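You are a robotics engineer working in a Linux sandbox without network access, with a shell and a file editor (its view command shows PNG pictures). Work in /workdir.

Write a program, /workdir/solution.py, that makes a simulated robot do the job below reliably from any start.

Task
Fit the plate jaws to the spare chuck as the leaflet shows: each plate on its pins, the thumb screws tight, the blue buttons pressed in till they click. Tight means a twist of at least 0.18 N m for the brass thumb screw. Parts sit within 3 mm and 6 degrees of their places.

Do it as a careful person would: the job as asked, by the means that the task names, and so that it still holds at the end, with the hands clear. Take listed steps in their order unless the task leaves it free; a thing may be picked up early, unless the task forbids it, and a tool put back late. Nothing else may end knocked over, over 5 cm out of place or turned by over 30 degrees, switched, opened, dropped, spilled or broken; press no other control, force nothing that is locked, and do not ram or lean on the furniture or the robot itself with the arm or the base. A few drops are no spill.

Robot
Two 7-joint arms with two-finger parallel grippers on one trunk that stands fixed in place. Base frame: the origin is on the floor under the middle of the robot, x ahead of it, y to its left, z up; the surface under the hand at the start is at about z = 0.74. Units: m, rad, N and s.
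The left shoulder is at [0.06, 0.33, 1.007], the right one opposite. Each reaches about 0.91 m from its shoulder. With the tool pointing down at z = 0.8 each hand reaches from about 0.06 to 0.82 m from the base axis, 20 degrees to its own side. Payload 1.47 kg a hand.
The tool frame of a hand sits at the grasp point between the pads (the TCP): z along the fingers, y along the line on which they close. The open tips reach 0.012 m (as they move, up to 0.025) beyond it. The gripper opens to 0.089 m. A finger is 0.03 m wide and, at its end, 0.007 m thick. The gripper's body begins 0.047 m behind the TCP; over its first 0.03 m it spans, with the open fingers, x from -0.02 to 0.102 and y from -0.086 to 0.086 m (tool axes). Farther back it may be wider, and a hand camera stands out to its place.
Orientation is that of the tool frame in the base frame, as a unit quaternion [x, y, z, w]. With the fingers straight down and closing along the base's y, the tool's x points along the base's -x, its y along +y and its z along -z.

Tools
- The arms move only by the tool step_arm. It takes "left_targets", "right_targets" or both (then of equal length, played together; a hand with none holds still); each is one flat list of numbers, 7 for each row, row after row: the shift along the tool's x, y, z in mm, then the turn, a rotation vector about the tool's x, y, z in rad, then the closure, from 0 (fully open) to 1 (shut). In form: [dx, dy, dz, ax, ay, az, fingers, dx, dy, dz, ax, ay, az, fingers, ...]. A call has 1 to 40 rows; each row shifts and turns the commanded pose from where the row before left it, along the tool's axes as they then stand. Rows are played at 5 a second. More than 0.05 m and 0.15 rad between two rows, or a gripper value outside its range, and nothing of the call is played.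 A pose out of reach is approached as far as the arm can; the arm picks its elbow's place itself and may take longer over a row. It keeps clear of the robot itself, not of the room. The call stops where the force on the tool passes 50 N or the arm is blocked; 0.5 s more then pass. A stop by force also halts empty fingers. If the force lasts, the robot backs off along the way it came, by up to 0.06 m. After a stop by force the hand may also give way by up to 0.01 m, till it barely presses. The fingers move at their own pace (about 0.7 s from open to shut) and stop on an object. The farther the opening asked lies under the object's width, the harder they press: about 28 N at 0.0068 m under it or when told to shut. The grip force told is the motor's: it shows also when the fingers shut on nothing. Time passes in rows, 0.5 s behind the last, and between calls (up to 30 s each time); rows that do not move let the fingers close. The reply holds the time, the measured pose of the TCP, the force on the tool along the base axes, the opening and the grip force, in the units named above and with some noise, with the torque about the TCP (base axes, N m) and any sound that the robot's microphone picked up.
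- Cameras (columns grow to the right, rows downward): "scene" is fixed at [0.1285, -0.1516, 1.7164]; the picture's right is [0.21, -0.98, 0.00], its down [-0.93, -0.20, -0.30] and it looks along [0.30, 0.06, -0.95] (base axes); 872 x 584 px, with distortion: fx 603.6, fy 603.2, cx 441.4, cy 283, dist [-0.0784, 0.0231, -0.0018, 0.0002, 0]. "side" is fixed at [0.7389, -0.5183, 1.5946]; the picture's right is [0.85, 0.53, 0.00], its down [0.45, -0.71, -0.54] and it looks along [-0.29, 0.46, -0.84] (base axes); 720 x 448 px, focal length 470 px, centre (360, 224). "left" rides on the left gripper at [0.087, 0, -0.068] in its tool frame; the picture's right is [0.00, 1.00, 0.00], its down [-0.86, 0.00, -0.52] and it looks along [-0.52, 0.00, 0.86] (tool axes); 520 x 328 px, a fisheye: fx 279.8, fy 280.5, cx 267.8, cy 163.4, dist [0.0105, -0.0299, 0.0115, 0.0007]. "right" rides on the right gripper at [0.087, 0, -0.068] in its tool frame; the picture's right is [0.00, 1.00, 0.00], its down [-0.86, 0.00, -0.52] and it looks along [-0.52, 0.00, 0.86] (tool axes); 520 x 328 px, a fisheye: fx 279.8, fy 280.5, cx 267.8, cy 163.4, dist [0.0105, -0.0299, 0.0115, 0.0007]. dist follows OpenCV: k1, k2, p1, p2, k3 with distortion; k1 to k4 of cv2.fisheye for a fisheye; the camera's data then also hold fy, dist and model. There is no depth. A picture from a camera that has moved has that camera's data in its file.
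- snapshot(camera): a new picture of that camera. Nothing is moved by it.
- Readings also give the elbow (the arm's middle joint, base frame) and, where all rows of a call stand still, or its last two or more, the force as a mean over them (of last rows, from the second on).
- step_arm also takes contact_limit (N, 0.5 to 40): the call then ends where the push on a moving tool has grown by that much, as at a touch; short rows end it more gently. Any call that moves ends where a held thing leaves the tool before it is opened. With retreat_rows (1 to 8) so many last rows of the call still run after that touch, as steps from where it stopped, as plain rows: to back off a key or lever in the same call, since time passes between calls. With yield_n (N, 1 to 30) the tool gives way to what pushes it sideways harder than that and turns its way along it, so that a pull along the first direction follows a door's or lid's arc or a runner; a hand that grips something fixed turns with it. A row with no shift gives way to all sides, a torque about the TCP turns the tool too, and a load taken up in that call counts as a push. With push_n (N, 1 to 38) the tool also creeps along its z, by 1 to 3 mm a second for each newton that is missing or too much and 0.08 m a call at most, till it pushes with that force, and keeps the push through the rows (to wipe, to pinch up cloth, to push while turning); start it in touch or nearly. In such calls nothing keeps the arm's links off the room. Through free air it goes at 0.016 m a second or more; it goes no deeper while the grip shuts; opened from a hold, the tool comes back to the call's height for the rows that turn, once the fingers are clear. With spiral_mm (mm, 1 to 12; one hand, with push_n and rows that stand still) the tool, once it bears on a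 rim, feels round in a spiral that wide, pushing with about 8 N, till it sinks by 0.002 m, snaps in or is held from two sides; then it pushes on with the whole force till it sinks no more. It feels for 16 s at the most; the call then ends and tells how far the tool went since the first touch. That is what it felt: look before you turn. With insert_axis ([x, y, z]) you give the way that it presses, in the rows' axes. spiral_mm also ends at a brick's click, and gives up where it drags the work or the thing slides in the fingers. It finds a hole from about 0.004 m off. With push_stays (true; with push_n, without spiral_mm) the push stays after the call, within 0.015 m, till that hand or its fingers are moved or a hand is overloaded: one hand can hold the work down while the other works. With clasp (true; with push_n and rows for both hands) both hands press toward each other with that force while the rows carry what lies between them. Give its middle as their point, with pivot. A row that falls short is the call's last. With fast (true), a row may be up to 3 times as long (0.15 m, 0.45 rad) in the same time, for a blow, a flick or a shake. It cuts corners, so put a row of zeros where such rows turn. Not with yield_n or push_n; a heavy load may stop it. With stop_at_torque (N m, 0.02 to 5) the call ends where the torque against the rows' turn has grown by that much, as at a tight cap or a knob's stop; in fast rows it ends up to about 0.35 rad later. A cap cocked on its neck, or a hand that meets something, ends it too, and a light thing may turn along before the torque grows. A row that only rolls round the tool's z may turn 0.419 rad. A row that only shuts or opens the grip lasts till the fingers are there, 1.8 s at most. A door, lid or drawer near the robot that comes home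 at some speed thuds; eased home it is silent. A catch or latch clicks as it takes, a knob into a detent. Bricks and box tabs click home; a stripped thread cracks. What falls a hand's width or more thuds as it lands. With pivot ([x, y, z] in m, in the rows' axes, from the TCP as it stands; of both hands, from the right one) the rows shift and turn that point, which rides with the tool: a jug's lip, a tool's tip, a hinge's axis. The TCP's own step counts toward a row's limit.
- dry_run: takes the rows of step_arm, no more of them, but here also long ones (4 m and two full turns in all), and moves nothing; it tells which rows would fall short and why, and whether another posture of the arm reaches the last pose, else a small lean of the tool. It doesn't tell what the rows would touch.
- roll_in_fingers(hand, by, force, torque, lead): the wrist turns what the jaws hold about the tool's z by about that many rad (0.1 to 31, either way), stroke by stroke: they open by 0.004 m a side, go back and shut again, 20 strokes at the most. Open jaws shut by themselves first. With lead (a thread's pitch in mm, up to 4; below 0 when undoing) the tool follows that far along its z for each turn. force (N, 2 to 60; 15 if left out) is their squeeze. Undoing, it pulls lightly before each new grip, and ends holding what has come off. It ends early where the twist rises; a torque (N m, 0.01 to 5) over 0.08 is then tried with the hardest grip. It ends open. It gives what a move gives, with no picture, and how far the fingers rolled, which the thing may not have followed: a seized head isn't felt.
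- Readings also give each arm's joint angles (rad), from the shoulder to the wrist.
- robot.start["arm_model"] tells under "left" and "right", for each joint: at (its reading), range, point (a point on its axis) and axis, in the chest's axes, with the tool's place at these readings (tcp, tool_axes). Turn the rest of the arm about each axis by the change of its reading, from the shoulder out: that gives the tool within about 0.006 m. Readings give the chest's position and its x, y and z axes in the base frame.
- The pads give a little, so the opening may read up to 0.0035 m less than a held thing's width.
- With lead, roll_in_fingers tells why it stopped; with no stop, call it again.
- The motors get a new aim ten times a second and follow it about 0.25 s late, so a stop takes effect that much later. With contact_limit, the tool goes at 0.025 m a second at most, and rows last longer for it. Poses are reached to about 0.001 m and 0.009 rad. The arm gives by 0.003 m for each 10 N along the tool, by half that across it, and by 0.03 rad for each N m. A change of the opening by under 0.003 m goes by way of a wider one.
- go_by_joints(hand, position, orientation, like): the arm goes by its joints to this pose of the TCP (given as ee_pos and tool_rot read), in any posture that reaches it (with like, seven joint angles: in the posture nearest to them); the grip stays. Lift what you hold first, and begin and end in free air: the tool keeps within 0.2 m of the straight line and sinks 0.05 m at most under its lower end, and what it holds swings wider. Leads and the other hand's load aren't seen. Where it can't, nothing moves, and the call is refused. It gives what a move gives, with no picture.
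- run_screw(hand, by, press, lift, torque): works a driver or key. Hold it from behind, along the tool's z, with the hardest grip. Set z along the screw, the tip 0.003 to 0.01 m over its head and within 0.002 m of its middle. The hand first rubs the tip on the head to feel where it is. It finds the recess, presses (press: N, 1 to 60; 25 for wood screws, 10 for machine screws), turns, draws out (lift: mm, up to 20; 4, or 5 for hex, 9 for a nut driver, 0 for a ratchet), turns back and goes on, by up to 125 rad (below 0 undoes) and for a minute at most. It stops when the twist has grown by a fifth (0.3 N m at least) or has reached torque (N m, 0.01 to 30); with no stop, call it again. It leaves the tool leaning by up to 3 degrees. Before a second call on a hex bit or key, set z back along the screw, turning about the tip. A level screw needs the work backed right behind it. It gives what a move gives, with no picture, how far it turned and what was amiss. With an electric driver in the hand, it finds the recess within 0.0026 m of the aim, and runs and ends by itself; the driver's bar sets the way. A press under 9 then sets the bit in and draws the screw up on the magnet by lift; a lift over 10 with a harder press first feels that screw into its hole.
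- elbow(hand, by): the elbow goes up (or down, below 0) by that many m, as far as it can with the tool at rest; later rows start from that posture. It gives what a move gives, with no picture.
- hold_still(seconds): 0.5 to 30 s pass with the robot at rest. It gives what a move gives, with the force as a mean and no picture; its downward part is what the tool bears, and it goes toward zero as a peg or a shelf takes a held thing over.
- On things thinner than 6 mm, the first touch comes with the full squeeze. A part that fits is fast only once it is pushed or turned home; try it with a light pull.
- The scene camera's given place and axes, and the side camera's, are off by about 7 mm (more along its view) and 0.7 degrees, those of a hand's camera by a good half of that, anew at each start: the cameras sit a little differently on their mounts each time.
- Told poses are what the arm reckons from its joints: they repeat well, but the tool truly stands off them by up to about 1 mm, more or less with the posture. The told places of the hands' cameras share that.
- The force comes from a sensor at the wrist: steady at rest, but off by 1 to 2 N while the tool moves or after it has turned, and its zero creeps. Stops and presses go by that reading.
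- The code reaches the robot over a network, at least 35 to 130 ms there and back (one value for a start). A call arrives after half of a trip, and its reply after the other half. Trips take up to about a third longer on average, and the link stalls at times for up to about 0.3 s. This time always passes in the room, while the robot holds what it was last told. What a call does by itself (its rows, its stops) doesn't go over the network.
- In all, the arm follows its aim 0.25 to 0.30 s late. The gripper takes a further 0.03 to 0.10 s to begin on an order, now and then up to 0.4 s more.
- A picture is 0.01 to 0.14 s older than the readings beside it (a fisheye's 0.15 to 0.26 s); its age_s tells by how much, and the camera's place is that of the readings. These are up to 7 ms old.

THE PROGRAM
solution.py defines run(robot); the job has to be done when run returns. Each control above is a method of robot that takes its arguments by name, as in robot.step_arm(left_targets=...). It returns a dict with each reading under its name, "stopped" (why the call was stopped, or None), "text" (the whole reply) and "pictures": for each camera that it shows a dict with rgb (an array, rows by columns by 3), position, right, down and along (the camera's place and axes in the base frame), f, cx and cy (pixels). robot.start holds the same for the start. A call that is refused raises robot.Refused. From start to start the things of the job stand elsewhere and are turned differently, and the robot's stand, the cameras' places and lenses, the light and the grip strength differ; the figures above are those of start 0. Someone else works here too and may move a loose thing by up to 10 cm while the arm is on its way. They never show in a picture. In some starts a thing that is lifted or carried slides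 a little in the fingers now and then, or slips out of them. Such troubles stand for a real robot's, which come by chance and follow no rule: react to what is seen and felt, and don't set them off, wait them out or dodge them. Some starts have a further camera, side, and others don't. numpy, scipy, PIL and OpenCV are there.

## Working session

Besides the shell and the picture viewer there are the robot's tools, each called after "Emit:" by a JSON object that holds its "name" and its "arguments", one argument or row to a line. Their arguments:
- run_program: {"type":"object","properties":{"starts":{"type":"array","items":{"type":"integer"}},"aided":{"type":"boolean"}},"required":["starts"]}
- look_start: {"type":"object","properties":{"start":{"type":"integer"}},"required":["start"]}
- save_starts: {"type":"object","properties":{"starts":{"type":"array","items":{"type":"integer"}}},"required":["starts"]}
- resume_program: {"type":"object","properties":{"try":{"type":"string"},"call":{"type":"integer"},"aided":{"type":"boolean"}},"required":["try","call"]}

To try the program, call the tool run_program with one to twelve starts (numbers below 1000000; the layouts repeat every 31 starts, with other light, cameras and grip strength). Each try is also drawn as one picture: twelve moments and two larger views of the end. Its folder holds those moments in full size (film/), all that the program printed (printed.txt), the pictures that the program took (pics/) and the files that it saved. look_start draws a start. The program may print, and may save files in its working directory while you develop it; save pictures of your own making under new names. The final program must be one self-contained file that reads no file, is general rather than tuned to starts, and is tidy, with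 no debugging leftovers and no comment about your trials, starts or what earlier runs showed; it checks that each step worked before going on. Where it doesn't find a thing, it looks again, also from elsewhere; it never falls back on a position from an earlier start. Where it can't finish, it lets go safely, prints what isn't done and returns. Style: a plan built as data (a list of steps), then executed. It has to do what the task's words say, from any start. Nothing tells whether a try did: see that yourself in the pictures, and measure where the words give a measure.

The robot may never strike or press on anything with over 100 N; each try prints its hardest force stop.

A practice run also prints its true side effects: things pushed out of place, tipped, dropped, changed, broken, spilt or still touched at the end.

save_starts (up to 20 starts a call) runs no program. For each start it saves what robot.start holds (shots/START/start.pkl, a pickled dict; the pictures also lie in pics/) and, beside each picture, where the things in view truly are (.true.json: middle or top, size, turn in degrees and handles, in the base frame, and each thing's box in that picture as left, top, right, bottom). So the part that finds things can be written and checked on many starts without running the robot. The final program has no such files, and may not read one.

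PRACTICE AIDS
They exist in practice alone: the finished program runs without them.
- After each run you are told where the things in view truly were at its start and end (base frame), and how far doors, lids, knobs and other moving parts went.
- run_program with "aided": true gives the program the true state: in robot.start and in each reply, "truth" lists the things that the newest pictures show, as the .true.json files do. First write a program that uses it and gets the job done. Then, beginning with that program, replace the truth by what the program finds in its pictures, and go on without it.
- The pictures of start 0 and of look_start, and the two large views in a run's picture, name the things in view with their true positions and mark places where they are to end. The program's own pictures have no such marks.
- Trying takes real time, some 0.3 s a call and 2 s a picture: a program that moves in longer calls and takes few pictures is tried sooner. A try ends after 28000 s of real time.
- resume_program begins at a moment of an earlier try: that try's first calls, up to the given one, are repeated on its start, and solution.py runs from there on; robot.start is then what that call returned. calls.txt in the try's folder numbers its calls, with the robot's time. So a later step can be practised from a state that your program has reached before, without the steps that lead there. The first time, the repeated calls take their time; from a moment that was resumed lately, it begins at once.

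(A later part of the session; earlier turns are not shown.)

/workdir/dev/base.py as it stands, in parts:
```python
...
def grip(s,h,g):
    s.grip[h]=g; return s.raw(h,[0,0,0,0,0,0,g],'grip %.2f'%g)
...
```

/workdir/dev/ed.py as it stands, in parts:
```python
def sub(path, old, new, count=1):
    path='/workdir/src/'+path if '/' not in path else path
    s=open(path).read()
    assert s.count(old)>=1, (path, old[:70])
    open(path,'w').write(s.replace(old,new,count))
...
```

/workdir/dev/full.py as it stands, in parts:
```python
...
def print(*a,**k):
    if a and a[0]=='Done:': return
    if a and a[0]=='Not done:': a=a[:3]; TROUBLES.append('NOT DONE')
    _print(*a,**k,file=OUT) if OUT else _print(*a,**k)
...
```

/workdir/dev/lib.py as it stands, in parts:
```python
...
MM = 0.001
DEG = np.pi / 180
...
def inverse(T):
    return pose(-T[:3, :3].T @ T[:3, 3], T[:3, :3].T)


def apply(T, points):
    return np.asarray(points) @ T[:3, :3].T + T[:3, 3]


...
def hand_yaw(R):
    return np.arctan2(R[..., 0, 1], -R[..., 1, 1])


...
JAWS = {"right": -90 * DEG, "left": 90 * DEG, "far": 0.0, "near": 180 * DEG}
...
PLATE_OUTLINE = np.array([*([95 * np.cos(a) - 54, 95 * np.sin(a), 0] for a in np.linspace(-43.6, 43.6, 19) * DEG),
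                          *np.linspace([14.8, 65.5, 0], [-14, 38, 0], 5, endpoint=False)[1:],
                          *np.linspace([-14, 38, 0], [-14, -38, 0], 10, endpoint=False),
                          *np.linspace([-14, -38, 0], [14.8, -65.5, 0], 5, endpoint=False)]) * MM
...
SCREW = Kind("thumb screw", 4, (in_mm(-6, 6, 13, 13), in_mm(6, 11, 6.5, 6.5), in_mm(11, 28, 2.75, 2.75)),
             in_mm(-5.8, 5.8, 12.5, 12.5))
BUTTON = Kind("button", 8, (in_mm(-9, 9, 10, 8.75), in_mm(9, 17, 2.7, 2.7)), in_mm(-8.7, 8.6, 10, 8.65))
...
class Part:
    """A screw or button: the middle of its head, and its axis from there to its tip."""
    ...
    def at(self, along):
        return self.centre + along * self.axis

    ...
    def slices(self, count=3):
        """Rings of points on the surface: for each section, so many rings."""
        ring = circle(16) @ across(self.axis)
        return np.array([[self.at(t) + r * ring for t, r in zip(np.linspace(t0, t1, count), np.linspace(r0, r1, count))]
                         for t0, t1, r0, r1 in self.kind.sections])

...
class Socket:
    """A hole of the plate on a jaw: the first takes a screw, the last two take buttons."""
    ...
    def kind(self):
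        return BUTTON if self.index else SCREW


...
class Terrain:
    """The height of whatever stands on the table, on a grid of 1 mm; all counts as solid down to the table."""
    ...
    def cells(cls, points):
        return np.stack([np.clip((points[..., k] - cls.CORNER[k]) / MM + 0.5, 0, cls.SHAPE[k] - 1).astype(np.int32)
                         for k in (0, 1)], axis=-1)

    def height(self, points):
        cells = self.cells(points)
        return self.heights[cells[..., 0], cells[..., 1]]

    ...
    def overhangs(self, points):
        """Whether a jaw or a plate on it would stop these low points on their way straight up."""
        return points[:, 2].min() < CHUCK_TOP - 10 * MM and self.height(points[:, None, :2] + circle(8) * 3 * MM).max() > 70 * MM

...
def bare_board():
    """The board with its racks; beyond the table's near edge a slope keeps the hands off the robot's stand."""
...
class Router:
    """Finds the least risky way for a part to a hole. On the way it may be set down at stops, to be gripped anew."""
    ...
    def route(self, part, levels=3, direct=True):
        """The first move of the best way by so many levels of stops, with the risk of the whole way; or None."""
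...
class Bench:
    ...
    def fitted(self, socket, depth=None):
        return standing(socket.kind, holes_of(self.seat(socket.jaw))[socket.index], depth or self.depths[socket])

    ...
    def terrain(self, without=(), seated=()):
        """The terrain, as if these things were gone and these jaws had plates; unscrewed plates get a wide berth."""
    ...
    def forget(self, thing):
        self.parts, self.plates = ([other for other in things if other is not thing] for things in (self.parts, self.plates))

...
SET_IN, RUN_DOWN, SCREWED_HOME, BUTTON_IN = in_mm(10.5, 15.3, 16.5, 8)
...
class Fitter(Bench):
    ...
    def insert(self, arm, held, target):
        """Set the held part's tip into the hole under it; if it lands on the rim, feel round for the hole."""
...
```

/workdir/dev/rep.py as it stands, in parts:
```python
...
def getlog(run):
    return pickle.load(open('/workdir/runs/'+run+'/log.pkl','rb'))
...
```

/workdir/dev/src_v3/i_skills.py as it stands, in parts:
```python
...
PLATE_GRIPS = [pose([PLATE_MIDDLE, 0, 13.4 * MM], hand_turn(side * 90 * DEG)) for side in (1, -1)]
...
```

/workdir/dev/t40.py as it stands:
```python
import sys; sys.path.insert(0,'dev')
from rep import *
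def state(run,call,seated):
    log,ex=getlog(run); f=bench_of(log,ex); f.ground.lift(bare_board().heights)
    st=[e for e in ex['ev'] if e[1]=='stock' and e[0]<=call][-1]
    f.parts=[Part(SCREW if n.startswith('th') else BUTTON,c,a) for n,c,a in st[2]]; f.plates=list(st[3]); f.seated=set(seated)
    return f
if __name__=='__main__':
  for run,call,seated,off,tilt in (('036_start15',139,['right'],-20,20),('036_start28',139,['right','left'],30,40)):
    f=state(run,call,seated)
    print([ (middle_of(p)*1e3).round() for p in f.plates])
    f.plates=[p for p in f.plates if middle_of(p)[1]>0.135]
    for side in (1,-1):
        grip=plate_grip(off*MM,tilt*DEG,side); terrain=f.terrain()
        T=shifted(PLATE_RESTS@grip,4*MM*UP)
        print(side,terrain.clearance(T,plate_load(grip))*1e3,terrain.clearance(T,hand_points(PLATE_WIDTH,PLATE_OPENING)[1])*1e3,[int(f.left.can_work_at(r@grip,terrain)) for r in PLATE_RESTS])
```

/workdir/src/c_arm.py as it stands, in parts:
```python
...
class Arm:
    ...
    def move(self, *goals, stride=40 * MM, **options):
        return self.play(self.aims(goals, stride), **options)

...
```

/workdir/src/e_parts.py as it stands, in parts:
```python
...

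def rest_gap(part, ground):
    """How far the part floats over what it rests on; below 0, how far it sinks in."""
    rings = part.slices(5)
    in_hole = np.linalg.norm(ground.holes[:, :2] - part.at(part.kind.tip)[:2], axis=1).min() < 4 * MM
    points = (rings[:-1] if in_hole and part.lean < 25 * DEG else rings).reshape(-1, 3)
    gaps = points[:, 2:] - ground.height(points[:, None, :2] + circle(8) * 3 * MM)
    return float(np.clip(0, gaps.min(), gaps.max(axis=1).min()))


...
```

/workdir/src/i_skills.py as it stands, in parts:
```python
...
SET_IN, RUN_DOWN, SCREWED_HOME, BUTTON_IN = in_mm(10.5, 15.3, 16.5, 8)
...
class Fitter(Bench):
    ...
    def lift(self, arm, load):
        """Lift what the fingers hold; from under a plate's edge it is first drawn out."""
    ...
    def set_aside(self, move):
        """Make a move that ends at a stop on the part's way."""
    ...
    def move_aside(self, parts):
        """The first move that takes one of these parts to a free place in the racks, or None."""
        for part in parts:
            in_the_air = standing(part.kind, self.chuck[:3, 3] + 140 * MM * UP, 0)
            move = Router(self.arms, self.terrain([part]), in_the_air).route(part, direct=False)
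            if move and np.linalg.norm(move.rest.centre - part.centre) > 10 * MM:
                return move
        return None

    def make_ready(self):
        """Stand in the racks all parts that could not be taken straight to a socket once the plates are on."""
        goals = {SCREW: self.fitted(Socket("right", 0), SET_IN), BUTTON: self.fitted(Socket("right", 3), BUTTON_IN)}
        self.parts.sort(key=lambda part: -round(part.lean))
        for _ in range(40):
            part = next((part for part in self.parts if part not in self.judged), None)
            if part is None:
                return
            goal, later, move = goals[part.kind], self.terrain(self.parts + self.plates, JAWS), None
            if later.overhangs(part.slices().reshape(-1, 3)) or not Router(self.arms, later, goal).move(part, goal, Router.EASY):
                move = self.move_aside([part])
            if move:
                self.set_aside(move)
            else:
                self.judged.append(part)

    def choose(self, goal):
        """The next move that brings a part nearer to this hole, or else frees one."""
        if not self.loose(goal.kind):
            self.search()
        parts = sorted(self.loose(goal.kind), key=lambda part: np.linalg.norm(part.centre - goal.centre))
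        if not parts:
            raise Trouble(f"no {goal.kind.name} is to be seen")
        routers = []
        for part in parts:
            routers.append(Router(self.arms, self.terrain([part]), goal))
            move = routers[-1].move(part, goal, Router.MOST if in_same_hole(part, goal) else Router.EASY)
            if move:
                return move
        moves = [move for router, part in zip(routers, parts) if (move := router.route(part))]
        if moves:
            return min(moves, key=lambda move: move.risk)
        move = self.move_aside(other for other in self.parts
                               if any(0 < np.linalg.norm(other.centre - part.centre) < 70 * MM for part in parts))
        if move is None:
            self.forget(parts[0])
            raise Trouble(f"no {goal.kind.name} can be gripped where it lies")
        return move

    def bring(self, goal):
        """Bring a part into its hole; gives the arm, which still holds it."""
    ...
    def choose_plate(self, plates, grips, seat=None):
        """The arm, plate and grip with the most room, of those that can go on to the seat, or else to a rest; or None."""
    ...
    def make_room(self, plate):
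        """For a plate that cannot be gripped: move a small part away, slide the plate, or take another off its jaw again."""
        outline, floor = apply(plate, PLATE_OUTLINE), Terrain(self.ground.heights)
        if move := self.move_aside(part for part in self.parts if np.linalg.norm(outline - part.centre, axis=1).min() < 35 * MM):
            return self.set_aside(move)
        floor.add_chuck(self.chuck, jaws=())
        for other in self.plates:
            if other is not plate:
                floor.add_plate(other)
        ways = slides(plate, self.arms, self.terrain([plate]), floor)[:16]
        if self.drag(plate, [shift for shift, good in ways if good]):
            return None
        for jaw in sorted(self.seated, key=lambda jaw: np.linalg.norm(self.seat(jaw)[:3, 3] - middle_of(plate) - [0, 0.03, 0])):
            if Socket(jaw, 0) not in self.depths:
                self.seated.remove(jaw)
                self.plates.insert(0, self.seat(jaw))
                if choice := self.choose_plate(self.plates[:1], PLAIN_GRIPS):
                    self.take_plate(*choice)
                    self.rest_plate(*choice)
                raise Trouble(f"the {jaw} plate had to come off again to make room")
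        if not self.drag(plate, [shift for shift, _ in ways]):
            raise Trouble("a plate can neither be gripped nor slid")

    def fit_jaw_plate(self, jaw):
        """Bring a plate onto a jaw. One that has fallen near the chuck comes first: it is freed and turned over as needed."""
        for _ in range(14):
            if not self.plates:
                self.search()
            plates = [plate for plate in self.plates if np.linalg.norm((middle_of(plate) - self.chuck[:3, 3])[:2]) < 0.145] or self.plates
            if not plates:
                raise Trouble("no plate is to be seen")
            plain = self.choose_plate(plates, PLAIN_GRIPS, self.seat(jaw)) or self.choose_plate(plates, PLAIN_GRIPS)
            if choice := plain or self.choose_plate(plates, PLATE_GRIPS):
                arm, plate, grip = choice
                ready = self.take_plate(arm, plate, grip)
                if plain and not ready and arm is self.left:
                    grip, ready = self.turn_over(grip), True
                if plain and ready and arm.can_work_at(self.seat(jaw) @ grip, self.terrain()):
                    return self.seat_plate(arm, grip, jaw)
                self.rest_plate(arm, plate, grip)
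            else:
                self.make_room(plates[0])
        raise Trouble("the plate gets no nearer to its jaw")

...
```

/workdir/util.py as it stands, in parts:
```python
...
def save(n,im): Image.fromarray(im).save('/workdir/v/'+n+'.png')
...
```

```bash
cd /workdir && cat > /tmp/t.py <<'E'
import sys; sys.path.insert(0,'dev')
from t40 import *
for call in (40,601,608):
    f=state('039_start47',call,JAWS)
    p=[p for p in f.parts if p.centre[1]<-0.28][0]; print(p.centre*1e3,p.lean/DEG,p.axis)
    f.plates=[]; f.parts=[p]
    goal=f.fitted(Socket('near',3),BUTTON_IN)
    r=Router(f.arms,f.terrain([p]),goal).route(p); print(call, r and (r.risk,r.width,hand_yaw(r.grip)/DEG,np.arcsin(r.grip[2,0])/DEG,r.target.centre*1e3))
t=f.terrain().heights
c=Terrain.cells(p.centre)
im=(np.clip(t[c[0]-120:c[0]+120,c[1]-100:c[1]+100]/0.05,0,1)*255).astype(np.uint8)[::-1,::-1]
log,ex=getlog('039_start47')
save('a',np.hstack([up(cv2.cvtColor(im,cv2.COLOR_GRAY2RGB),3)[:656],up(np.array(log[610][2]['pictures']['right']['rgb']),2)]))
E
python3 /tmp/t.py
```

```text
[  14.43 -299.5     8.99] 82.48470713401917 [-0.07  0.99 -0.13]
40 None
[  14.37 -299.47    8.7 ] 82.56547194960181 [-0.08  0.99 -0.13]
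601 None
[  14.33 -299.43    8.86] 91.07791502143445 [-0.06  1.    0.02]
608 (np.float64(24.98200443101744), 0.02, np.float64(93.54602405423665), np.float64(-8.922084978530323), array([  89. , -232. ,   44.9]))
```

View /workdir/v/a.png

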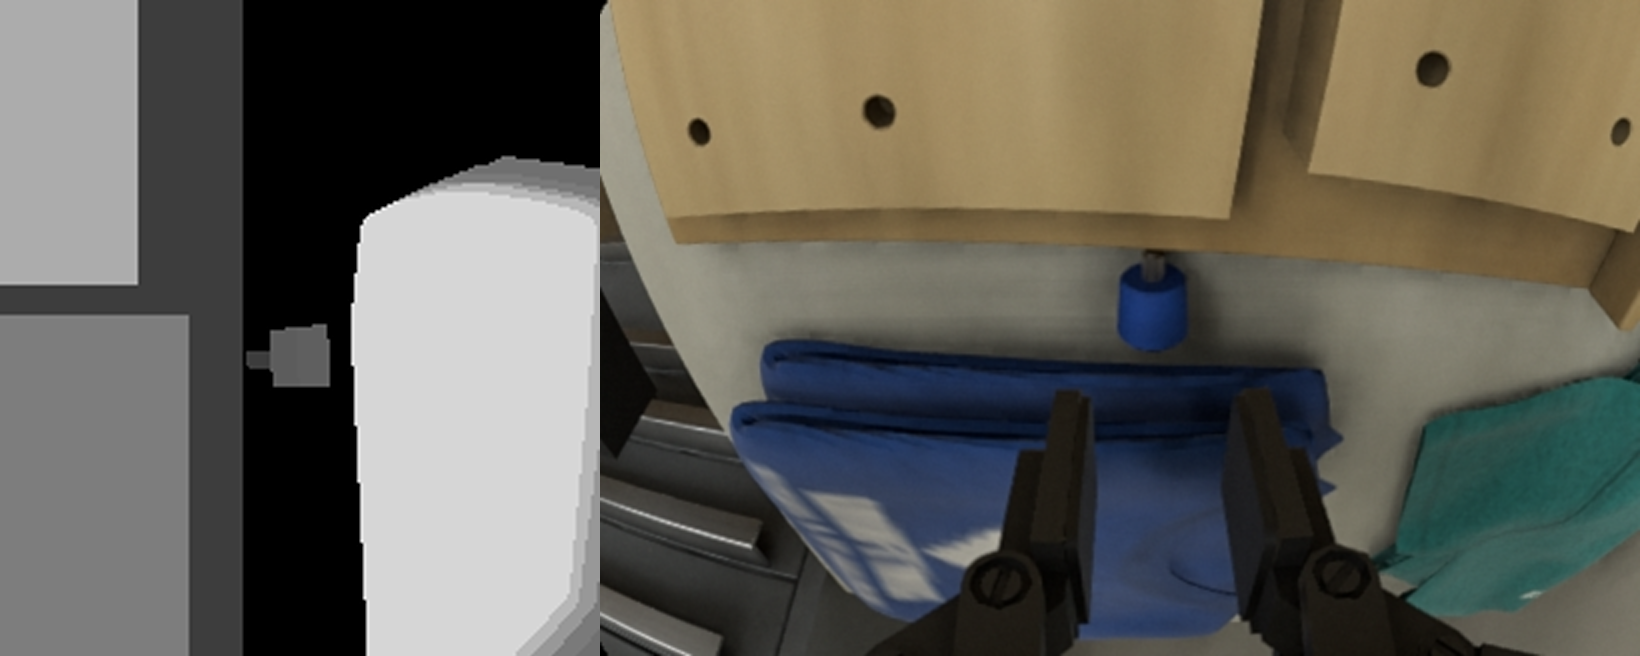

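```bash
cd /workdir && cat > /tmp/t.py <<'E'
import sys; sys.path.insert(0,'dev')
from t40 import *
f=state('039_start47',601,JAWS)
p=[p for p in f.parts if p.centre[1]<-0.28][0]
f.plates=[]
for k in range(3):
  out=[]
  for lean in range(78,96,2):
    h=np.arctan2(p.axis[1],p.axis[0]); q=Part(BUTTON,p.centre,np.array([np.sin(lean*DEG)*np.cos(h),np.sin(lean*DEG)*np.sin(h),-np.cos(lean*DEG)]))
    f.parts=[q]
    goal=f.fitted(Socket('near',3),BUTTON_IN)
    r=Router(f.arms,f.terrain([q]),goal).route(q); out.append('%d:%s'%(lean,r and '%.0f/%d'%(r.risk,np.arcsin(r.grip[2,0])/DEG)))
  print(k,out)
  f.ground=Terrain(np.maximum(bare_board().heights,cv2.erode(f.ground.heights,np.ones((5,5),np.uint8))))
E
time python3 /tmp/t.py
```

```text
0 ['78:27/-2', '80:None', '82:None', '84:None', '86:None', '88:None', '90:30/39', '92:31/47', '94:30/-25']
1 ['78:25/-2', '80:24/0', '82:24/-7', '84:24/-5', '86:24/-3', '88:24/-2', '90:25/0', '92:25/-7', '94:25/-5']
2 ['78:22/-12', '80:22/-10', '82:21/-7', '84:20/-5', '86:20/-3', '88:22/-2', '90:22/0', '92:22/-7', '94:20/-5']
real	1m4.542s
user	0m58.979s
sys	0m4.651s
```

```bash
cd /workdir && cp -r src dev/src_v6 && cat > /tmp/e.py <<'E'
import sys; sys.path.insert(0,'dev')
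from ed import *
# perched parts
sub('e_parts.py','''def rest_gap(part, ground):
    """How far the part floats over what it rests on; below 0, how far it sinks in."""
    rings = part.slices(5)
    in_hole = np.linalg.norm(ground.holes[:, :2] - part.at(part.kind.tip)[:2], axis=1).min() < 4 * MM
    points = (rings[:-1] if in_hole and part.lean < 25 * DEG else rings).reshape(-1, 3)
''','''def is_in_hole(part, ground):
    return part.lean < 25 * DEG and np.linalg.norm(ground.holes[:, :2] - part.at(part.kind.tip)[:2], axis=1).min() < 4 * MM


def is_perched(part, ground):
    """Whether an upright part hangs by its head on an edge; from there it may topple by itself and roll away."""
    tip = part.at(part.kind.tip)
    return part.lean < 20 * DEG and not is_in_hole(part, ground) and tip[2] > ground.height(tip) + 3 * MM


def rest_gap(part, ground):
    """How far the part floats over what it rests on; below 0, how far it sinks in."""
    rings = part.slices(5)
    points = (rings[:-1] if is_in_hole(part, ground) else rings).reshape(-1, 3)
''')
sub('i_skills.py','''        """Stand in the racks all parts that could not be taken straight to a socket once the plates are on."""
        goals = {SCREW: self.fitted(Socket("right", 0), SET_IN), BUTTON: self.fitted(Socket("right", 3), BUTTON_IN)}
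        self.parts.sort(key=lambda part: -round(part.lean))
''','''        """Stand in the racks all parts that are perched, or could not be taken straight to a socket once the plates are on."""
        goals = {SCREW: self.fitted(Socket("right", 0), SET_IN), BUTTON: self.fitted(Socket("right", 3), BUTTON_IN)}
        self.parts.sort(key=lambda part: (not is_perched(part, self.ground), -round(part.lean)))
''')
sub('i_skills.py','''            if later.overhangs(part.slices().reshape(-1, 3)) or not Router(self.arms, later, goal).move(part, goal, Router.EASY):
''','''            if (is_perched(part, self.ground) or later.overhangs(part.slices().reshape(-1, 3))
                    or not Router(self.arms, later, goal).move(part, goal, Router.EASY)):
''')
sub('i_skills.py','''        if move is None:
            self.forget(parts[0])
''','''        if move is None:
            # The things beside the board are soft, so the next try may go closer to them.
            self.ground = Terrain(cv2.erode(self.ground.heights, np.ones((5, 5), np.uint8)))
            self.ground.lift(bare_board().heights)
            self.forget(parts[0])
''')
sub('i_skills.py','''        """For a plate that cannot be gripped: move a small part away, slide the plate, or take another off its jaw again."""
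        outline, floor = apply(plate, PLATE_OUTLINE), Terrain(self.ground.heights)
        if move := self.move_aside(part for part in self.parts if np.linalg.norm(outline - part.centre, axis=1).min() < 35 * MM):
            return self.set_aside(move)
        floor.add_chuck''','''        """For a plate that cannot be gripped: slide it, or take another off its jaw again."""
        floor = Terrain(self.ground.heights)
        floor.add_chuck''')
sub('i_skills.py','''            return None
        for jaw in sorted(self.seated''','''            return
        for jaw in sorted(self.seated''')
sub('i_skills.py','''            if choice := plain or self.choose_plate(plates, PLATE_GRIPS):
''','''            rims = np.vstack([apply(plate, PLATE_OUTLINE) for plate in plates])
            neighbours = [part for part in self.parts if np.linalg.norm(rims - part.centre, axis=1).min() < 35 * MM]
            if not plain and (move := self.move_aside(neighbours)):
                self.set_aside(move)
            elif choice := plain or self.choose_plate(plates, PLATE_GRIPS):
''')
E
python3 /tmp/e.py && ./build.sh dev/rec.py dev/full.py && cat > /tmp/t.py <<'E'
import sys,glob,os; sys.path.insert(0,'dev')
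from t40 import *
for run in sorted(os.listdir('runs')):
    if run<'034': continue
    try: log,ex=getlog(run); st=[e for e in ex['ev'] if e[1]=='stock']
    except Exception as e: continue
    if not st: continue
    first=next((e for e in st if len(e[2])==12),st[0])
    f=state(run,first[0],[]); f.ground=bare_board()
    print(run,int(run.split('start')[1])%31,[(p.kind.name[:2],(p.centre*1e3).round().tolist(),round(p.lean/DEG)) for p in f.parts if is_perched(p,f.ground)], 'max ok float %.1f'%max([(p.at(p.kind.tip)[2]-f.ground.height(p.at(p.kind.tip)))*1e3 for p in f.parts if p.lean<0.35 and not is_perched(p,f.ground)]+[0]))
E
python3 /tmp/t.py
```

```text
034_start0 0 [] max ok float 0.1
034_start1 1 [] max ok float 0.1
034_start11 11 [('th', [63.0, -249.0, 45.0], 0)] max ok float 0.4
034_start14 14 [] max ok float 0.1
034_start38 7 [] max ok float 0.2
034_start5 5 [] max ok float 0.3
036_start11 11 [('th', [63.0, -249.0, 45.0], 0)] max ok float 0.3
036_start14 14 [] max ok float 0.2
036_start15 15 [('th', [130.0, -119.0, 45.0], 0)] max ok float 0.2
036_start28 28 [('th', [158.0, -174.0, 45.0], 0)] max ok float 0.0
036_start30 30 [] max ok float 0.1
036_start5 5 [] max ok float 0.4
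037_start0 0 [] max ok float 0.1
037_start19 19 [] max ok float 0.1
037_start20 20 [] max ok float 0.3
037_start21 21 [] max ok float 0.0
037_start27 27 [] max ok float 0.1
037_start8 8 [] max ok float 0.3
038_start31 0 [] max ok float 0.0
038_start37 6 [] max ok float 0.2
038_start40 9 [] max ok float 0.2
038_start41 10 [] max ok float 0.0
038_start50 19 [] max ok float 0.0
038_start57 26 [] max ok float 0.0
039_start37 6 [] max ok float 0.3
039_start44 13 [] max ok float 0.3
039_start47 16 [('bu', [-126.0, -123.0, 34.0], 0)] max ok float 0.0
039_start56 25 [] max ok float 0.1
039_start60 29 [] max ok float 0.0
039_start69 7 [] max ok float 0.1
```

```bash
cd /workdir && grep -n "press\|TROUBLE\|pop" runs/039_*/dev.txt runs/038_*/dev.txt | grep -v "OK set" | cut -c1-170 | head -40; grep -h "elbow" runs/039_*/dev.txt | cut -c1-80 | head -30
```

```text
runs/039_start37/dev.txt:131:[225] TROUBLE set a plate on the pins of the left jaw: the left arm was stopped in row 9 (left hand): the held thing left the tool; the comma
runs/039_start37/dev.txt:335:[550] OK press button 1 of the right plate till it clicks t 1115
runs/039_start44/dev.txt:239:[405] OK press button 1 of the far plate till it clicks t 859
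runs/039_start47/dev.txt:77:[128] TROUBLE set a plate on the pins of the near jaw: the thing has slipped out of the fingers t 224
runs/039_start47/dev.txt:262:[493] TROUBLE set button 1 into the right plate: the button does not show where it should be t 960
runs/039_start47/dev.txt:320:[564] TROUBLE set button 1 into the near plate: no button can be gripped where it lies t 1082
runs/039_start47/dev.txt:331:[601] TROUBLE set button 1 into the near plate: no button can be gripped where it lies t 1135
runs/039_start47/dev.txt:363:[704] TROUBLE set button 2 into the near plate: no button is to be seen t 1322
runs/039_start47/dev.txt:372:[770] TROUBLE set button 2 into the near plate: no button is to be seen t 1435
runs/039_start56/dev.txt:247:[400] OK press button 1 of the far plate till it clicks t 811
runs/039_start60/dev.txt:329:[526] OK press button 1 of the right plate till it clicks t 1069
runs/039_start60/dev.txt:376:[578] OK press button 1 of the near plate till it clicks t 1146
runs/039_start69/dev.txt:288:[449] OK press button 2 of the left plate till it clicks t 890
runs/039_start69/dev.txt:313:[477] OK press button 2 of the near plate till it clicks t 937
runs/038_start31/dev.txt:219:[364] TROUBLE set a thumb screw into the left plate: the right arm was stopped in row 8 (right hand): the held thing left the tool; the comma
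runs/038_start31/dev.txt:343:[581] OK press button 1 into the far plate t 1201
runs/038_start31/dev.txt:355:[594] OK press button 2 into the far plate t 1219
runs/038_start31/dev.txt:366:[606] OK press button 1 into the right plate t 1235
runs/038_start31/dev.txt:380:[621] OK press button 2 into the right plate t 1255
runs/038_start31/dev.txt:394:[636] OK press button 1 into the left plate t 1277
runs/038_start31/dev.txt:406:[649] OK press button 2 into the left plate t 1297
runs/038_start31/dev.txt:418:[662] OK press button 1 into the near plate t 1317
runs/038_start31/dev.txt:431:[676]       row 5 (right hand): the force on the tool changed by as much as was asked HEARD pop
runs/038_start31/dev.txt:434:[677] TROUBLE press button 2 into the near plate: the button did not click t 1342
runs/038_start31/dev.txt:463:[723] OK press button 2 into the near plate t 1434
runs/038_start37/dev.txt:44:[80] TROUBLE stand awkward screws and buttons in the racks: the button cannot be put down as it is held t 173
runs/038_start37/dev.txt:58:[99] TROUBLE stand awkward screws and buttons in the racks: the button cannot be put down as it is held t 207
runs/038_start37/dev.txt:72:[120] TROUBLE stand awkward screws and buttons in the racks: the button cannot be put down as it is held t 243
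runs/038_start37/dev.txt:86:[139] TROUBLE stand awkward screws and buttons in the racks: the button cannot be put down as it is held t 277
runs/038_start37/dev.txt:110:[177] TROUBLE stand awkward screws and buttons in the racks: the left arm was stopped in row 27 (left hand): the held thing left the tool; th
runs/038_start37/dev.txt:116:[188] TROUBLE stand awkward screws and buttons in the racks: the left arm falls short of a pose t 375
runs/038_start40/dev.txt:274:[456] TROUBLE press button 1 into the far plate: the button did not click t 975
runs/038_start40/dev.txt:294:[483] OK press button 1 into the far plate t 1020
runs/038_start40/dev.txt:311:[500] OK press button 2 into the far plate t 1046
runs/038_start40/dev.txt:323:[513] OK press button 1 into the right plate t 1066
runs/038_start40/dev.txt:339:[529] OK press button 2 into the right plate t 1090
runs/038_start40/dev.txt:351:[542] OK press button 1 into the left plate t 1109
runs/038_start40/dev.txt:363:[555] OK press button 2 into the left plate t 1130
runs/038_start40/dev.txt:375:[568] OK press button 1 into the near plate t 1151
runs/038_start40/dev.txt:387:[581] OK press button 2 into the near plate t 1171
[158]       elbow right 1.3 -> 0.5  1.8s moved 0.5
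[160]       elbow right 0.8 -> 0.7  1.3s moved 1.1
[58]       elbow right 1.3 -> 0.5  1.8s moved 0.8
[60]       elbow right 0.8 -> 0.8  1.0s moved 0.1
[542]       elbow left 0.4 -> 0.1  1.1s moved 0.5
[53]       elbow right 0.4 -> 0.4  0.8s moved 0.1
[55]       elbow right 0.5 -> 0.5  0.9s moved 0.3
[57]       elbow right 0.8 -> 0.4  1.3s moved 0.2
[83]       elbow right 0.4 -> 0.4  1.0s moved 0.2
[85]       elbow right 0.4 -> 0.2  1.1s moved 0.3
[130]       elbow right 0.5 -> 0.5  0.9s moved 0.1
[132]       elbow right 0.5 -> 0.4  1.0s moved 0.7
[53]       elbow right 0.5 -> 0.5  0.9s moved 0.2
[55]       elbow right 0.6 -> 0.5  1.1s moved 0.5
```

Emit:
{"name": "run_program", "arguments": {
  "starts": [47,32,33,34,66,43],
  "aided": true
}}

```text
start 47: the program ran to its end; ended at 1129 s after 598 calls; force stops 0; side effects: none; picture: runs/040_start47/film.png
truly, at the start (base frame, m): aluminium jaw plate middle [0.423, 0.223, 0.765], turned -90.0 degrees; aluminium jaw plate middle [0.571, 0.223, 0.765], turned -90.0 degrees; aluminium jaw plate middle [0.423, 0.13, 0.765], turned -90.0 degrees; aluminium jaw plate middle [0.571, 0.13, 0.765], turned -90.0 degrees; brass thumb screw middle [0.56, -0.118, 0.769], turned 26.0 degrees; brass thumb screw middle [0.632, -0.047, 0.769], turned 97.0 degrees; brass thumb screw middle [0.614, -0.096, 0.769], turned 69.0 degrees; brass thumb screw middle [0.356, -0.077, 0.769], turned 94.0 degrees; blue rubber button middle [0.326, -0.246, 0.749], turned 89.0 degrees; blue rubber button middle [0.586, -0.284, 0.765], turned 43.0 degrees; blue rubber button middle [0.499, -0.31, 0.749], turned 24.0 degrees; blue rubber button middle [0.328, 0.093, 0.753], turned -13.0 degrees; blue rubber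 button middle [0.417, 0.078, 0.765], turned -94.0 degrees; blue rubber button middle [0.359, -0.138, 0.77], turned 47.0 degrees; blue rubber button middle [0.369, 0.014, 0.765], turned -15.0 degrees; blue rubber button middle [0.599, 0.013, 0.765], turned 102.0 degrees
truly, at the end (base frame, m): aluminium jaw plate middle [0.486, 0.052, 0.817], turned 90.0 degrees; aluminium jaw plate middle [0.553, -0.015, 0.817], turned 0.0 degrees; aluminium jaw plate middle [0.419, -0.014, 0.817], turned 180.0 degrees; aluminium jaw plate middle [0.486, -0.082, 0.817], turned -90.0 degrees; brass thumb screw middle [0.486, -0.069, 0.822], turned 54.0 degrees; brass thumb screw middle [0.486, 0.039, 0.822], turned 123.0 degrees; brass thumb screw middle [0.54, -0.015, 0.822], turned 64.0 degrees; brass thumb screw middle [0.432, -0.015, 0.822], turned 65.0 degrees; blue rubber button middle [0.45, -0.089, 0.827], turned 109.0 degrees; blue rubber button middle [0.411, 0.022, 0.827], turned -163.0 degrees; blue rubber button middle [0.411, -0.05, 0.827], turned 168.0 degrees; blue rubber button middle [0.522, 0.06, 0.827], turned 17.0 degrees; blue rubber button middle [0.522, -0.089, 0.827], turned 161.0 degrees; blue rubber button middle [0.45, 0.06, 0.827], turned 35.0 degrees; blue rubber button middle [0.561, 0.021, 0.827], turned 45.0 degrees; blue rubber button middle [0.56, -0.051, 0.827], turned 72.0 degrees
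[155] set a plate on the pins of the near jaw: the right arm was stopped in row 8 (right hand): the held thing left the tool; the commanded pose is now the measured one
[172] set a plate on the pins of the near jaw: the right arm was stopped in row 7 (right hand): the held thing left the tool; the commanded pose is now the measured one
[526] set button 2 into the near plate: no button can be gripped where it lies
FINISHED sim t 1129.4 cpu 46
calls 599 real 1873

start 32: the program ran to its end; ended at 925 s after 490 calls; force stops 0; side effects: none; picture: runs/040_start32/film.png
truly, at the start (base frame, m): aluminium jaw plate middle [0.373, 0.273, 0.765], turned -90.0 degrees; aluminium jaw plate middle [0.521, 0.273, 0.765], turned -90.0 degrees; aluminium jaw plate middle [0.373, 0.18, 0.765], turned -90.0 degrees; aluminium jaw plate middle [0.521, 0.18, 0.765], turned -90.0 degrees; brass thumb screw middle [0.276, 0.067, 0.757], turned 0.0 degrees; brass thumb screw middle [0.281, -0.063, 0.757], turned -148.0 degrees; brass thumb screw middle [0.334, 0.045, 0.769], turned 67.0 degrees; brass thumb screw middle [0.499, -0.236, 0.769], turned -134.0 degrees; blue rubber button middle [0.574, 0.122, 0.765], turned 15.0 degrees; blue rubber button middle [0.341, -0.021, 0.765], turned 149.0 degrees; blue rubber button middle [0.33, -0.256, 0.753], turned -71.0 degrees; blue rubber button middle [0.513, -0.074, 0.765], turned 120.0 degrees; blue rubber button middle [0.284, -0.155, 0.753], turned -164.0 degrees; blue rubber button middle [0.555, -0.02, 0.765], turned 100.0 degrees; blue rubber button middle [0.445, -0.26, 0.749], turned 179.0 degrees; blue rubber button middle [0.576, -0.221, 0.765], turned -130.0 degrees
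truly, at the end (base frame, m): aluminium jaw plate middle [0.502, 0.031, 0.817], turned -3.0 degrees; aluminium jaw plate middle [0.368, 0.037, 0.817], turned 177.0 degrees; aluminium jaw plate middle [0.432, -0.033, 0.817], turned -93.0 degrees; aluminium jaw plate middle [0.438, 0.101, 0.817], turned 87.0 degrees; brass thumb screw middle [0.437, 0.088, 0.822], turned -42.0 degrees; brass thumb screw middle [0.489, 0.032, 0.822], turned -179.0 degrees; brass thumb screw middle [0.432, -0.02, 0.822], turned 48.0 degrees; brass thumb screw middle [0.381, 0.036, 0.822], turned -179.0 degrees; blue rubber button middle [0.511, 0.066, 0.827], turned 60.0 degrees; blue rubber button middle [0.396, -0.039, 0.827], turned 146.0 degrees; blue rubber button middle [0.358, 0.001, 0.827], turned -117.0 degrees; blue rubber button middle [0.468, -0.042, 0.827], turned 30.0 degrees; blue rubber button middle [0.402, 0.11, 0.827], turned -149.0 degrees; blue rubber button middle [0.508, -0.006, 0.827], turned 86.0 degrees; blue rubber button middle [0.362, 0.073, 0.827], turned 131.0 degrees; blue rubber button middle [0.474, 0.107, 0.827], turned -26.0 degrees

FINISHED sim t 924.8 cpu 27
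calls 491 real 1581

start 33: the program ran to its end; ended at 1186 s after 600 calls; force stops 0; side effects: none; picture: runs/040_start33/film.png
truly, at the start (base frame, m): aluminium jaw plate middle [0.323, 0.123, 0.765], turned -90.0 degrees; aluminium jaw plate middle [0.471, 0.123, 0.765], turned -90.0 degrees; aluminium jaw plate middle [0.323, 0.03, 0.765], turned -90.0 degrees; aluminium jaw plate middle [0.471, 0.03, 0.765], turned -90.0 degrees; brass thumb screw middle [0.279, -0.067, 0.769], turned -178.0 degrees; brass thumb screw middle [0.412, -0.283, 0.769], turned 103.0 degrees; brass thumb screw middle [0.378, -0.219, 0.769], turned 36.0 degrees; brass thumb screw middle [0.491, -0.067, 0.769], turned 71.0 degrees; blue rubber button middle [0.432, -0.381, 0.765], turned 94.0 degrees; blue rubber button middle [0.511, -0.15, 0.765], turned 20.0 degrees; blue rubber button middle [0.308, -0.387, 0.765], turned -54.0 degrees; blue rubber button middle [0.223, -0.331, 0.749], turned -56.0 degrees; blue rubber button middle [0.33, -0.207, 0.765], turned -103.0 degrees; blue rubber button middle [0.248, -0.204, 0.765], turned -135.0 degrees; blue rubber button middle [0.279, -0.15, 0.765], turned -43.0 degrees; blue rubber button middle [0.392, -0.391, 0.765], turned -58.0 degrees
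truly, at the end (base frame, m): aluminium jaw plate middle [0.318, -0.109, 0.817], turned 176.0 degrees; aluminium jaw plate middle [0.452, -0.119, 0.817], turned -5.0 degrees; aluminium jaw plate middle [0.38, -0.181, 0.817], turned -95.0 degrees; aluminium jaw plate middle [0.391, -0.048, 0.817], turned 85.0 degrees; brass thumb screw middle [0.389, -0.06, 0.822], turned -158.0 degrees; brass thumb screw middle [0.381, -0.168, 0.822], turned 1.0 degrees; brass thumb screw middle [0.439, -0.119, 0.822], turned -21.0 degrees; brass thumb screw middle [0.331, -0.11, 0.822], turned -135.0 degrees; blue rubber button middle [0.355, -0.037, 0.827], turned -86.0 degrees; blue rubber button middle [0.457, -0.156, 0.827], turned 5.0 degrees; blue rubber button middle [0.313, -0.073, 0.827], turned 5.0 degrees; blue rubber button middle [0.427, -0.043, 0.827], turned 86.0 degrees; blue rubber button middle [0.415, -0.192, 0.827], turned -177.0 degrees; blue rubber button middle [0.343, -0.186, 0.827], turned -105.0 degrees; blue rubber button middle [0.463, -0.084, 0.827], turned -45.0 degrees; blue rubber button middle [0.308, -0.145, 0.827], turned -118.0 degrees
[254] set a thumb screw into the left plate: the thing has slipped out of the fingers
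FINISHED sim t 1186.1 cpu 34
calls 601 real 1994

start 34: the program ran to its end; ended at 1023 s after 518 calls; force stops 0; side effects: none; picture: runs/040_start34/film.png
truly, at the start (base frame, m): aluminium jaw plate middle [0.373, 0.273, 0.765], turned -90.0 degrees; aluminium jaw plate middle [0.521, 0.273, 0.765], turned -90.0 degrees; aluminium jaw plate middle [0.373, 0.18, 0.765], turned -90.0 degrees; aluminium jaw plate middle [0.521, 0.18, 0.765], turned -90.0 degrees; brass thumb screw middle [0.514, -0.23, 0.769], turned 31.0 degrees; brass thumb screw middle [0.303, -0.249, 0.757], turned 174.0 degrees; brass thumb screw middle [0.591, 0.091, 0.773], turned -126.0 degrees; brass thumb screw middle [0.291, -0.132, 0.757], turned 155.0 degrees; blue rubber button middle [0.528, 0.051, 0.765], turned 123.0 degrees; blue rubber button middle [0.283, 0.07, 0.753], turned 178.0 degrees; blue rubber button middle [0.37, -0.063, 0.765], turned 101.0 degrees; blue rubber button middle [0.342, 0.023, 0.765], turned 17.0 degrees; blue rubber button middle [0.359, -0.239, 0.765], turned -17.0 degrees; blue rubber button middle [0.277, 0.01, 0.749], turned -79.0 degrees; blue rubber button middle [0.478, -0.074, 0.765], turned 74.0 degrees; blue rubber button middle [0.565, -0.023, 0.765], turned -124.0 degrees
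truly, at the end (base frame, m): aluminium jaw plate middle [0.502, 0.03, 0.817], turned -2.0 degrees; aluminium jaw plate middle [0.368, 0.035, 0.817], turned 178.0 degrees; aluminium jaw plate middle [0.437, 0.1, 0.817], turned 88.0 degrees; aluminium jaw plate middle [0.433, -0.034, 0.817], turned -92.0 degrees; brass thumb screw middle [0.489, 0.031, 0.822], turned -32.0 degrees; brass thumb screw middle [0.381, 0.035, 0.822], turned 176.0 degrees; brass thumb screw middle [0.433, -0.021, 0.822], turned -108.0 degrees; brass thumb screw middle [0.437, 0.087, 0.822], turned 156.0 degrees; blue rubber button middle [0.401, 0.109, 0.827], turned 76.0 degrees; blue rubber button middle [0.473, 0.106, 0.827], turned 43.0 degrees; blue rubber button middle [0.397, -0.041, 0.827], turned 101.0 degrees; blue rubber button middle [0.359, -0.001, 0.827], turned 33.0 degrees; blue rubber button middle [0.361, 0.071, 0.827], turned -121.0 degrees; blue rubber button middle [0.469, -0.043, 0.827], turned -18.0 degrees; blue rubber button middle [0.511, 0.066, 0.827], turned 30.0 degrees; blue rubber button middle [0.508, -0.006, 0.827], turned -49.0 degrees

FINISHED sim t 1023.3 cpu 27
calls 519 real 1733

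start 66: the program ran to its end; ended at 1522 s after 758 calls; force stops 0; side effects: none; picture: runs/040_start66/film.png
truly, at the start (base frame, m): aluminium jaw plate middle [0.373, 0.273, 0.765], turned -90.0 degrees; aluminium jaw plate middle [0.521, 0.273, 0.765], turned -90.0 degrees; aluminium jaw plate middle [0.373, 0.18, 0.765], turned -90.0 degrees; aluminium jaw plate middle [0.521, 0.18, 0.765], turned -90.0 degrees; brass thumb screw middle [0.591, 0.05, 0.774], turned 165.0 degrees; brass thumb screw middle [0.461, -0.176, 0.77], turned 53.0 degrees; brass thumb screw middle [0.49, -0.23, 0.769], turned 84.0 degrees; brass thumb screw middle [0.586, -0.197, 0.769], turned -54.0 degrees; blue rubber button middle [0.447, -0.239, 0.765], turned 146.0 degrees; blue rubber button middle [0.501, -0.065, 0.765], turned 39.0 degrees; blue rubber button middle [0.585, -0.017, 0.765], turned 134.0 degrees; blue rubber button middle [0.343, -0.014, 0.765], turned 111.0 degrees; blue rubber button middle [0.324, -0.056, 0.765], turned 176.0 degrees; blue rubber button middle [0.278, -0.214, 0.749], turned -106.0 degrees; blue rubber button middle [0.284, -0.02, 0.753], turned -99.0 degrees; blue rubber button middle [0.389, -0.063, 0.765], turned -168.0 degrees
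truly, at the end (base frame, m): aluminium jaw plate middle [0.52, 0.021, 0.817], turned 37.0 degrees; aluminium jaw plate middle [0.413, -0.059, 0.817], turned -144.0 degrees; aluminium jaw plate middle [0.508, -0.073, 0.817], turned -53.0 degrees; aluminium jaw plate middle [0.426, 0.034, 0.817], turned 127.0 degrees; brass thumb screw middle [0.434, 0.024, 0.822], turned 46.0 degrees; brass thumb screw middle [0.499, -0.062, 0.822], turned -173.0 degrees; brass thumb screw middle [0.51, 0.013, 0.822], turned -136.0 degrees; brass thumb screw middle [0.424, -0.052, 0.822], turned 168.0 degrees; blue rubber button middle [0.446, -0.241, 0.765], turned 146.0 degrees; blue rubber button middle [0.392, 0.018, 0.827], turned -24.0 degrees; blue rubber button middle [0.385, -0.035, 0.827], turned 66.0 degrees; blue rubber button middle [0.541, -0.057, 0.827], turned -43.0 degrees; blue rubber button middle [0.45, 0.062, 0.827], turned 169.0 degrees; blue rubber button middle [0.367, 0.08, 0.761], turned -12.0 degrees; blue rubber button middle [0.483, -0.1, 0.827], turned -16.0 degrees; blue rubber button middle [0.428, -0.093, 0.827], turned -23.0 degrees
[93] stand awkward screws and buttons in the racks: the button does not show where it should be
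[150] stand awkward screws and buttons in the racks: the right arm was stopped in row 9 (right hand): the held thing left the tool; the commanded pose is now the measured one
[172] stand awkward screws and buttons in the racks: the button does not show where it should be
[301] set a thumb screw into the right plate: the thing has slipped out of the fingers
[636] set button 1 into the near plate: the button does not show where it should be
[758] set a thumb screw into the right plate: something on the chuck is out of place
STOPPED sim t 1521.6 cpu 104
calls 759 real 2436

start 43: the program ran to its end; ended at 1056 s after 542 calls; force stops 0; side effects: none; picture: runs/040_start43/film.png
truly, at the start (base frame, m): aluminium jaw plate middle [0.323, 0.272, 0.765], turned -90.0 degrees; aluminium jaw plate middle [0.471, 0.272, 0.765], turned -90.0 degrees; aluminium jaw plate middle [0.323, 0.179, 0.765], turned -90.0 degrees; aluminium jaw plate middle [0.471, 0.179, 0.765], turned -90.0 degrees; brass thumb screw middle [0.266, 0.095, 0.769], turned -45.0 degrees; brass thumb screw middle [0.252, -0.141, 0.769], turned -51.0 degrees; brass thumb screw middle [0.286, -0.244, 0.769], turned -14.0 degrees; brass thumb screw middle [0.529, -0.212, 0.774], turned -136.0 degrees; blue rubber button middle [0.226, -0.062, 0.749], turned -111.0 degrees; blue rubber button middle [0.499, 0.029, 0.765], turned -19.0 degrees; blue rubber button middle [0.406, -0.256, 0.753], turned -47.0 degrees; blue rubber button middle [0.346, -0.254, 0.753], turned -110.0 degrees; blue rubber button middle [0.251, -0.192, 0.765], turned -46.0 degrees; blue rubber button middle [0.227, 0.031, 0.749], turned -95.0 degrees; blue rubber button middle [0.497, 0.078,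 0.765], turned 159.0 degrees; blue rubber button middle [0.286, -0.014, 0.765], turned -75.0 degrees
truly, at the end (base frame, m): aluminium jaw plate middle [0.318, 0.037, 0.817], turned 178.0 degrees; aluminium jaw plate middle [0.452, 0.03, 0.817], turned -3.0 degrees; aluminium jaw plate middle [0.382, -0.034, 0.817], turned -93.0 degrees; aluminium jaw plate middle [0.388, 0.101, 0.817], turned 87.0 degrees; brass thumb screw middle [0.383, -0.02, 0.822], turned -30.0 degrees; brass thumb screw middle [0.388, 0.088, 0.822], turned -85.0 degrees; brass thumb screw middle [0.331, 0.036, 0.822], turned -6.0 degrees; brass thumb screw middle [0.439, 0.031, 0.822], turned -92.0 degrees; blue rubber button middle [0.424, 0.107, 0.827], turned -122.0 degrees; blue rubber button middle [0.458, -0.006, 0.827], turned -34.0 degrees; blue rubber button middle [0.309, 0.001, 0.827], turned 103.0 degrees; blue rubber button middle [0.311, 0.073, 0.827], turned -111.0 degrees; blue rubber button middle [0.353, 0.11, 0.827], turned -42.0 degrees; blue rubber button middle [0.418, -0.043, 0.827], turned -100.0 degrees; blue rubber button middle [0.462, 0.066, 0.827], turned 174.0 degrees; blue rubber button middle [0.346, -0.039, 0.827], turned -89.0 degrees
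[239] set a thumb screw into the left plate: the right arm was stopped in row 7 (right hand): the held thing left the tool; the commanded pose is now the measured one
FINISHED sim t 1055.7 cpu 33
calls 543 real 1729
```

```bash
cd /workdir && grep -n "chuck \|TROUBLE\|inspect" runs/040_start66/dev.txt | cut -c1-150 | awk 'NR<200' | grep -v "^.*chuck \[ *-\?[01]\.[0-9]* *-\?[01]\.[0-9]*\] yaw -\?[0-3]\." | head -60
```

```text
51:[93] TROUBLE stand awkward screws and buttons in the racks: the button does not show where it should be t 164
52:[96]     chuck NOT LOCATED
53:[96]   inspect True
89:[150] TROUBLE stand awkward screws and buttons in the racks: the right arm was stopped in row 9 (right hand): the held thing left the tool; the com
99:[172] TROUBLE stand awkward screws and buttons in the racks: the button does not show where it should be t 318
100:[175]     chuck NOT LOCATED
101:[175]   inspect True
183:[293]   inspect True
190:[301] TROUBLE set a thumb screw into the right plate: the thing has slipped out of the fingers t 534
195:[312]   inspect True
209:[328]     chuck [0.47 0.  ] yaw 0.36
210:[328]   inspect True
233:[356]   inspect True
247:[373]   inspect True
267:[397]     chuck [ 0.88 -0.3 ] yaw 0.16
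309:[493]     chuck [0.69 0.  ] yaw 0.13
330:[545]     chuck [ 0.42 -0.3 ] yaw -0.64
381:[601]     chuck NOT LOCATED
393:[614]     chuck [1.37 0.1 ] yaw -0.85
407:[630]     chuck NOT LOCATED
414:[636] TROUBLE set button 1 into the near plate: the button does not show where it should be t 1259
415:[639]     chuck NOT LOCATED
426:[641]     chuck NOT LOCATED
437:[643]     chuck NOT LOCATED
448:[646]     chuck NOT LOCATED
458:[648]     chuck NOT LOCATED
468:[650]     chuck NOT LOCATED
478:[650]   inspect False
500:[743]     chuck NOT LOCATED
505:[745]     chuck NOT LOCATED
509:[747]     chuck NOT LOCATED
514:[752]     chuck NOT LOCATED
519:[756]     chuck NOT LOCATED
523:[758]     chuck NOT LOCATED
527:[758]   inspect False
528:[758] TROUBLE set a thumb screw into the right plate: something on the chuck is out of place t 1522
```

```bash
cd /workdir && cat > dev/track.py <<'E'
"""track.py RUN name [a b]: true places of things, when they change"""
import sys; sys.path.insert(0,'dev')
from rep import *
log,ex=getlog(sys.argv[1]); B=ex['Rb']; name=sys.argv[2]
a,b=(int(sys.argv[3]),int(sys.argv[4])) if len(sys.argv)>3 else (0,len(log)-1)
tol=float(sys.argv[5]) if len(sys.argv)>5 else 2
prev=None
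for i,(n,k,r) in enumerate(log):
    if 'truth' in r and a<=i<=b:
        T=r['truth']; T=T['things'] if isinstance(T,dict) else T
        s=np.array([[*apply(inverse(B),t['centre'])*1e3,t.get('tilt') or 0,t['yaw']] for t in T if name in t['name']])
        if prev is not None:
            new=[x for x in s if not len(prev) or np.abs(prev[:,:4]-x[:4]).max(axis=1).min()>tol]
            if new: print(i,n,'t%.0f'%r.get('t',0),' '.join('(%d,%d,%d t%d y%d)'%tuple(np.round(x)) for x in new))
        prev=s
E
python3 dev/track.py 040_start66 plate 290 758 | head -40
```

```text
324 step_arm t572 (0,-67,77 t6 y-90)
348 step_arm t615 (0,68,77 t3 y90)
350 step_arm t619 (0,67,77 t0 y90)
369 step_arm t650 (68,0,77 t6 y0)
385 step_arm t675 (-68,0,77 t3 y-180)
386 step_arm t678 (-68,0,77 t0 y-180)
387 step_arm t678 (-68,0,77 t4 y-180)
388 step_arm t680 (-68,0,77 t0 y-180)
389 step_arm t681 (-68,0,77 t4 y-180)
390 step_arm t683 (-68,0,77 t0 y-180)
391 step_arm t684 (-68,0,77 t5 y-180)
393 step_arm t689 (-67,0,77 t0 y-180)
404 step_arm t724 (0,68,77 t5 y90)
625 step_arm t1221 (48,-7,92 t9 y60) (-19,-122,77 t9 y-121) (73,-98,93 t9 y-31) (-43,-30,76 t9 y149)
626 step_arm t1243 (85,-14,77 t0 y37) (-22,-94,77 t0 y-144) (73,-108,77 t0 y-53) (-9,-1,77 t0 y127)
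```

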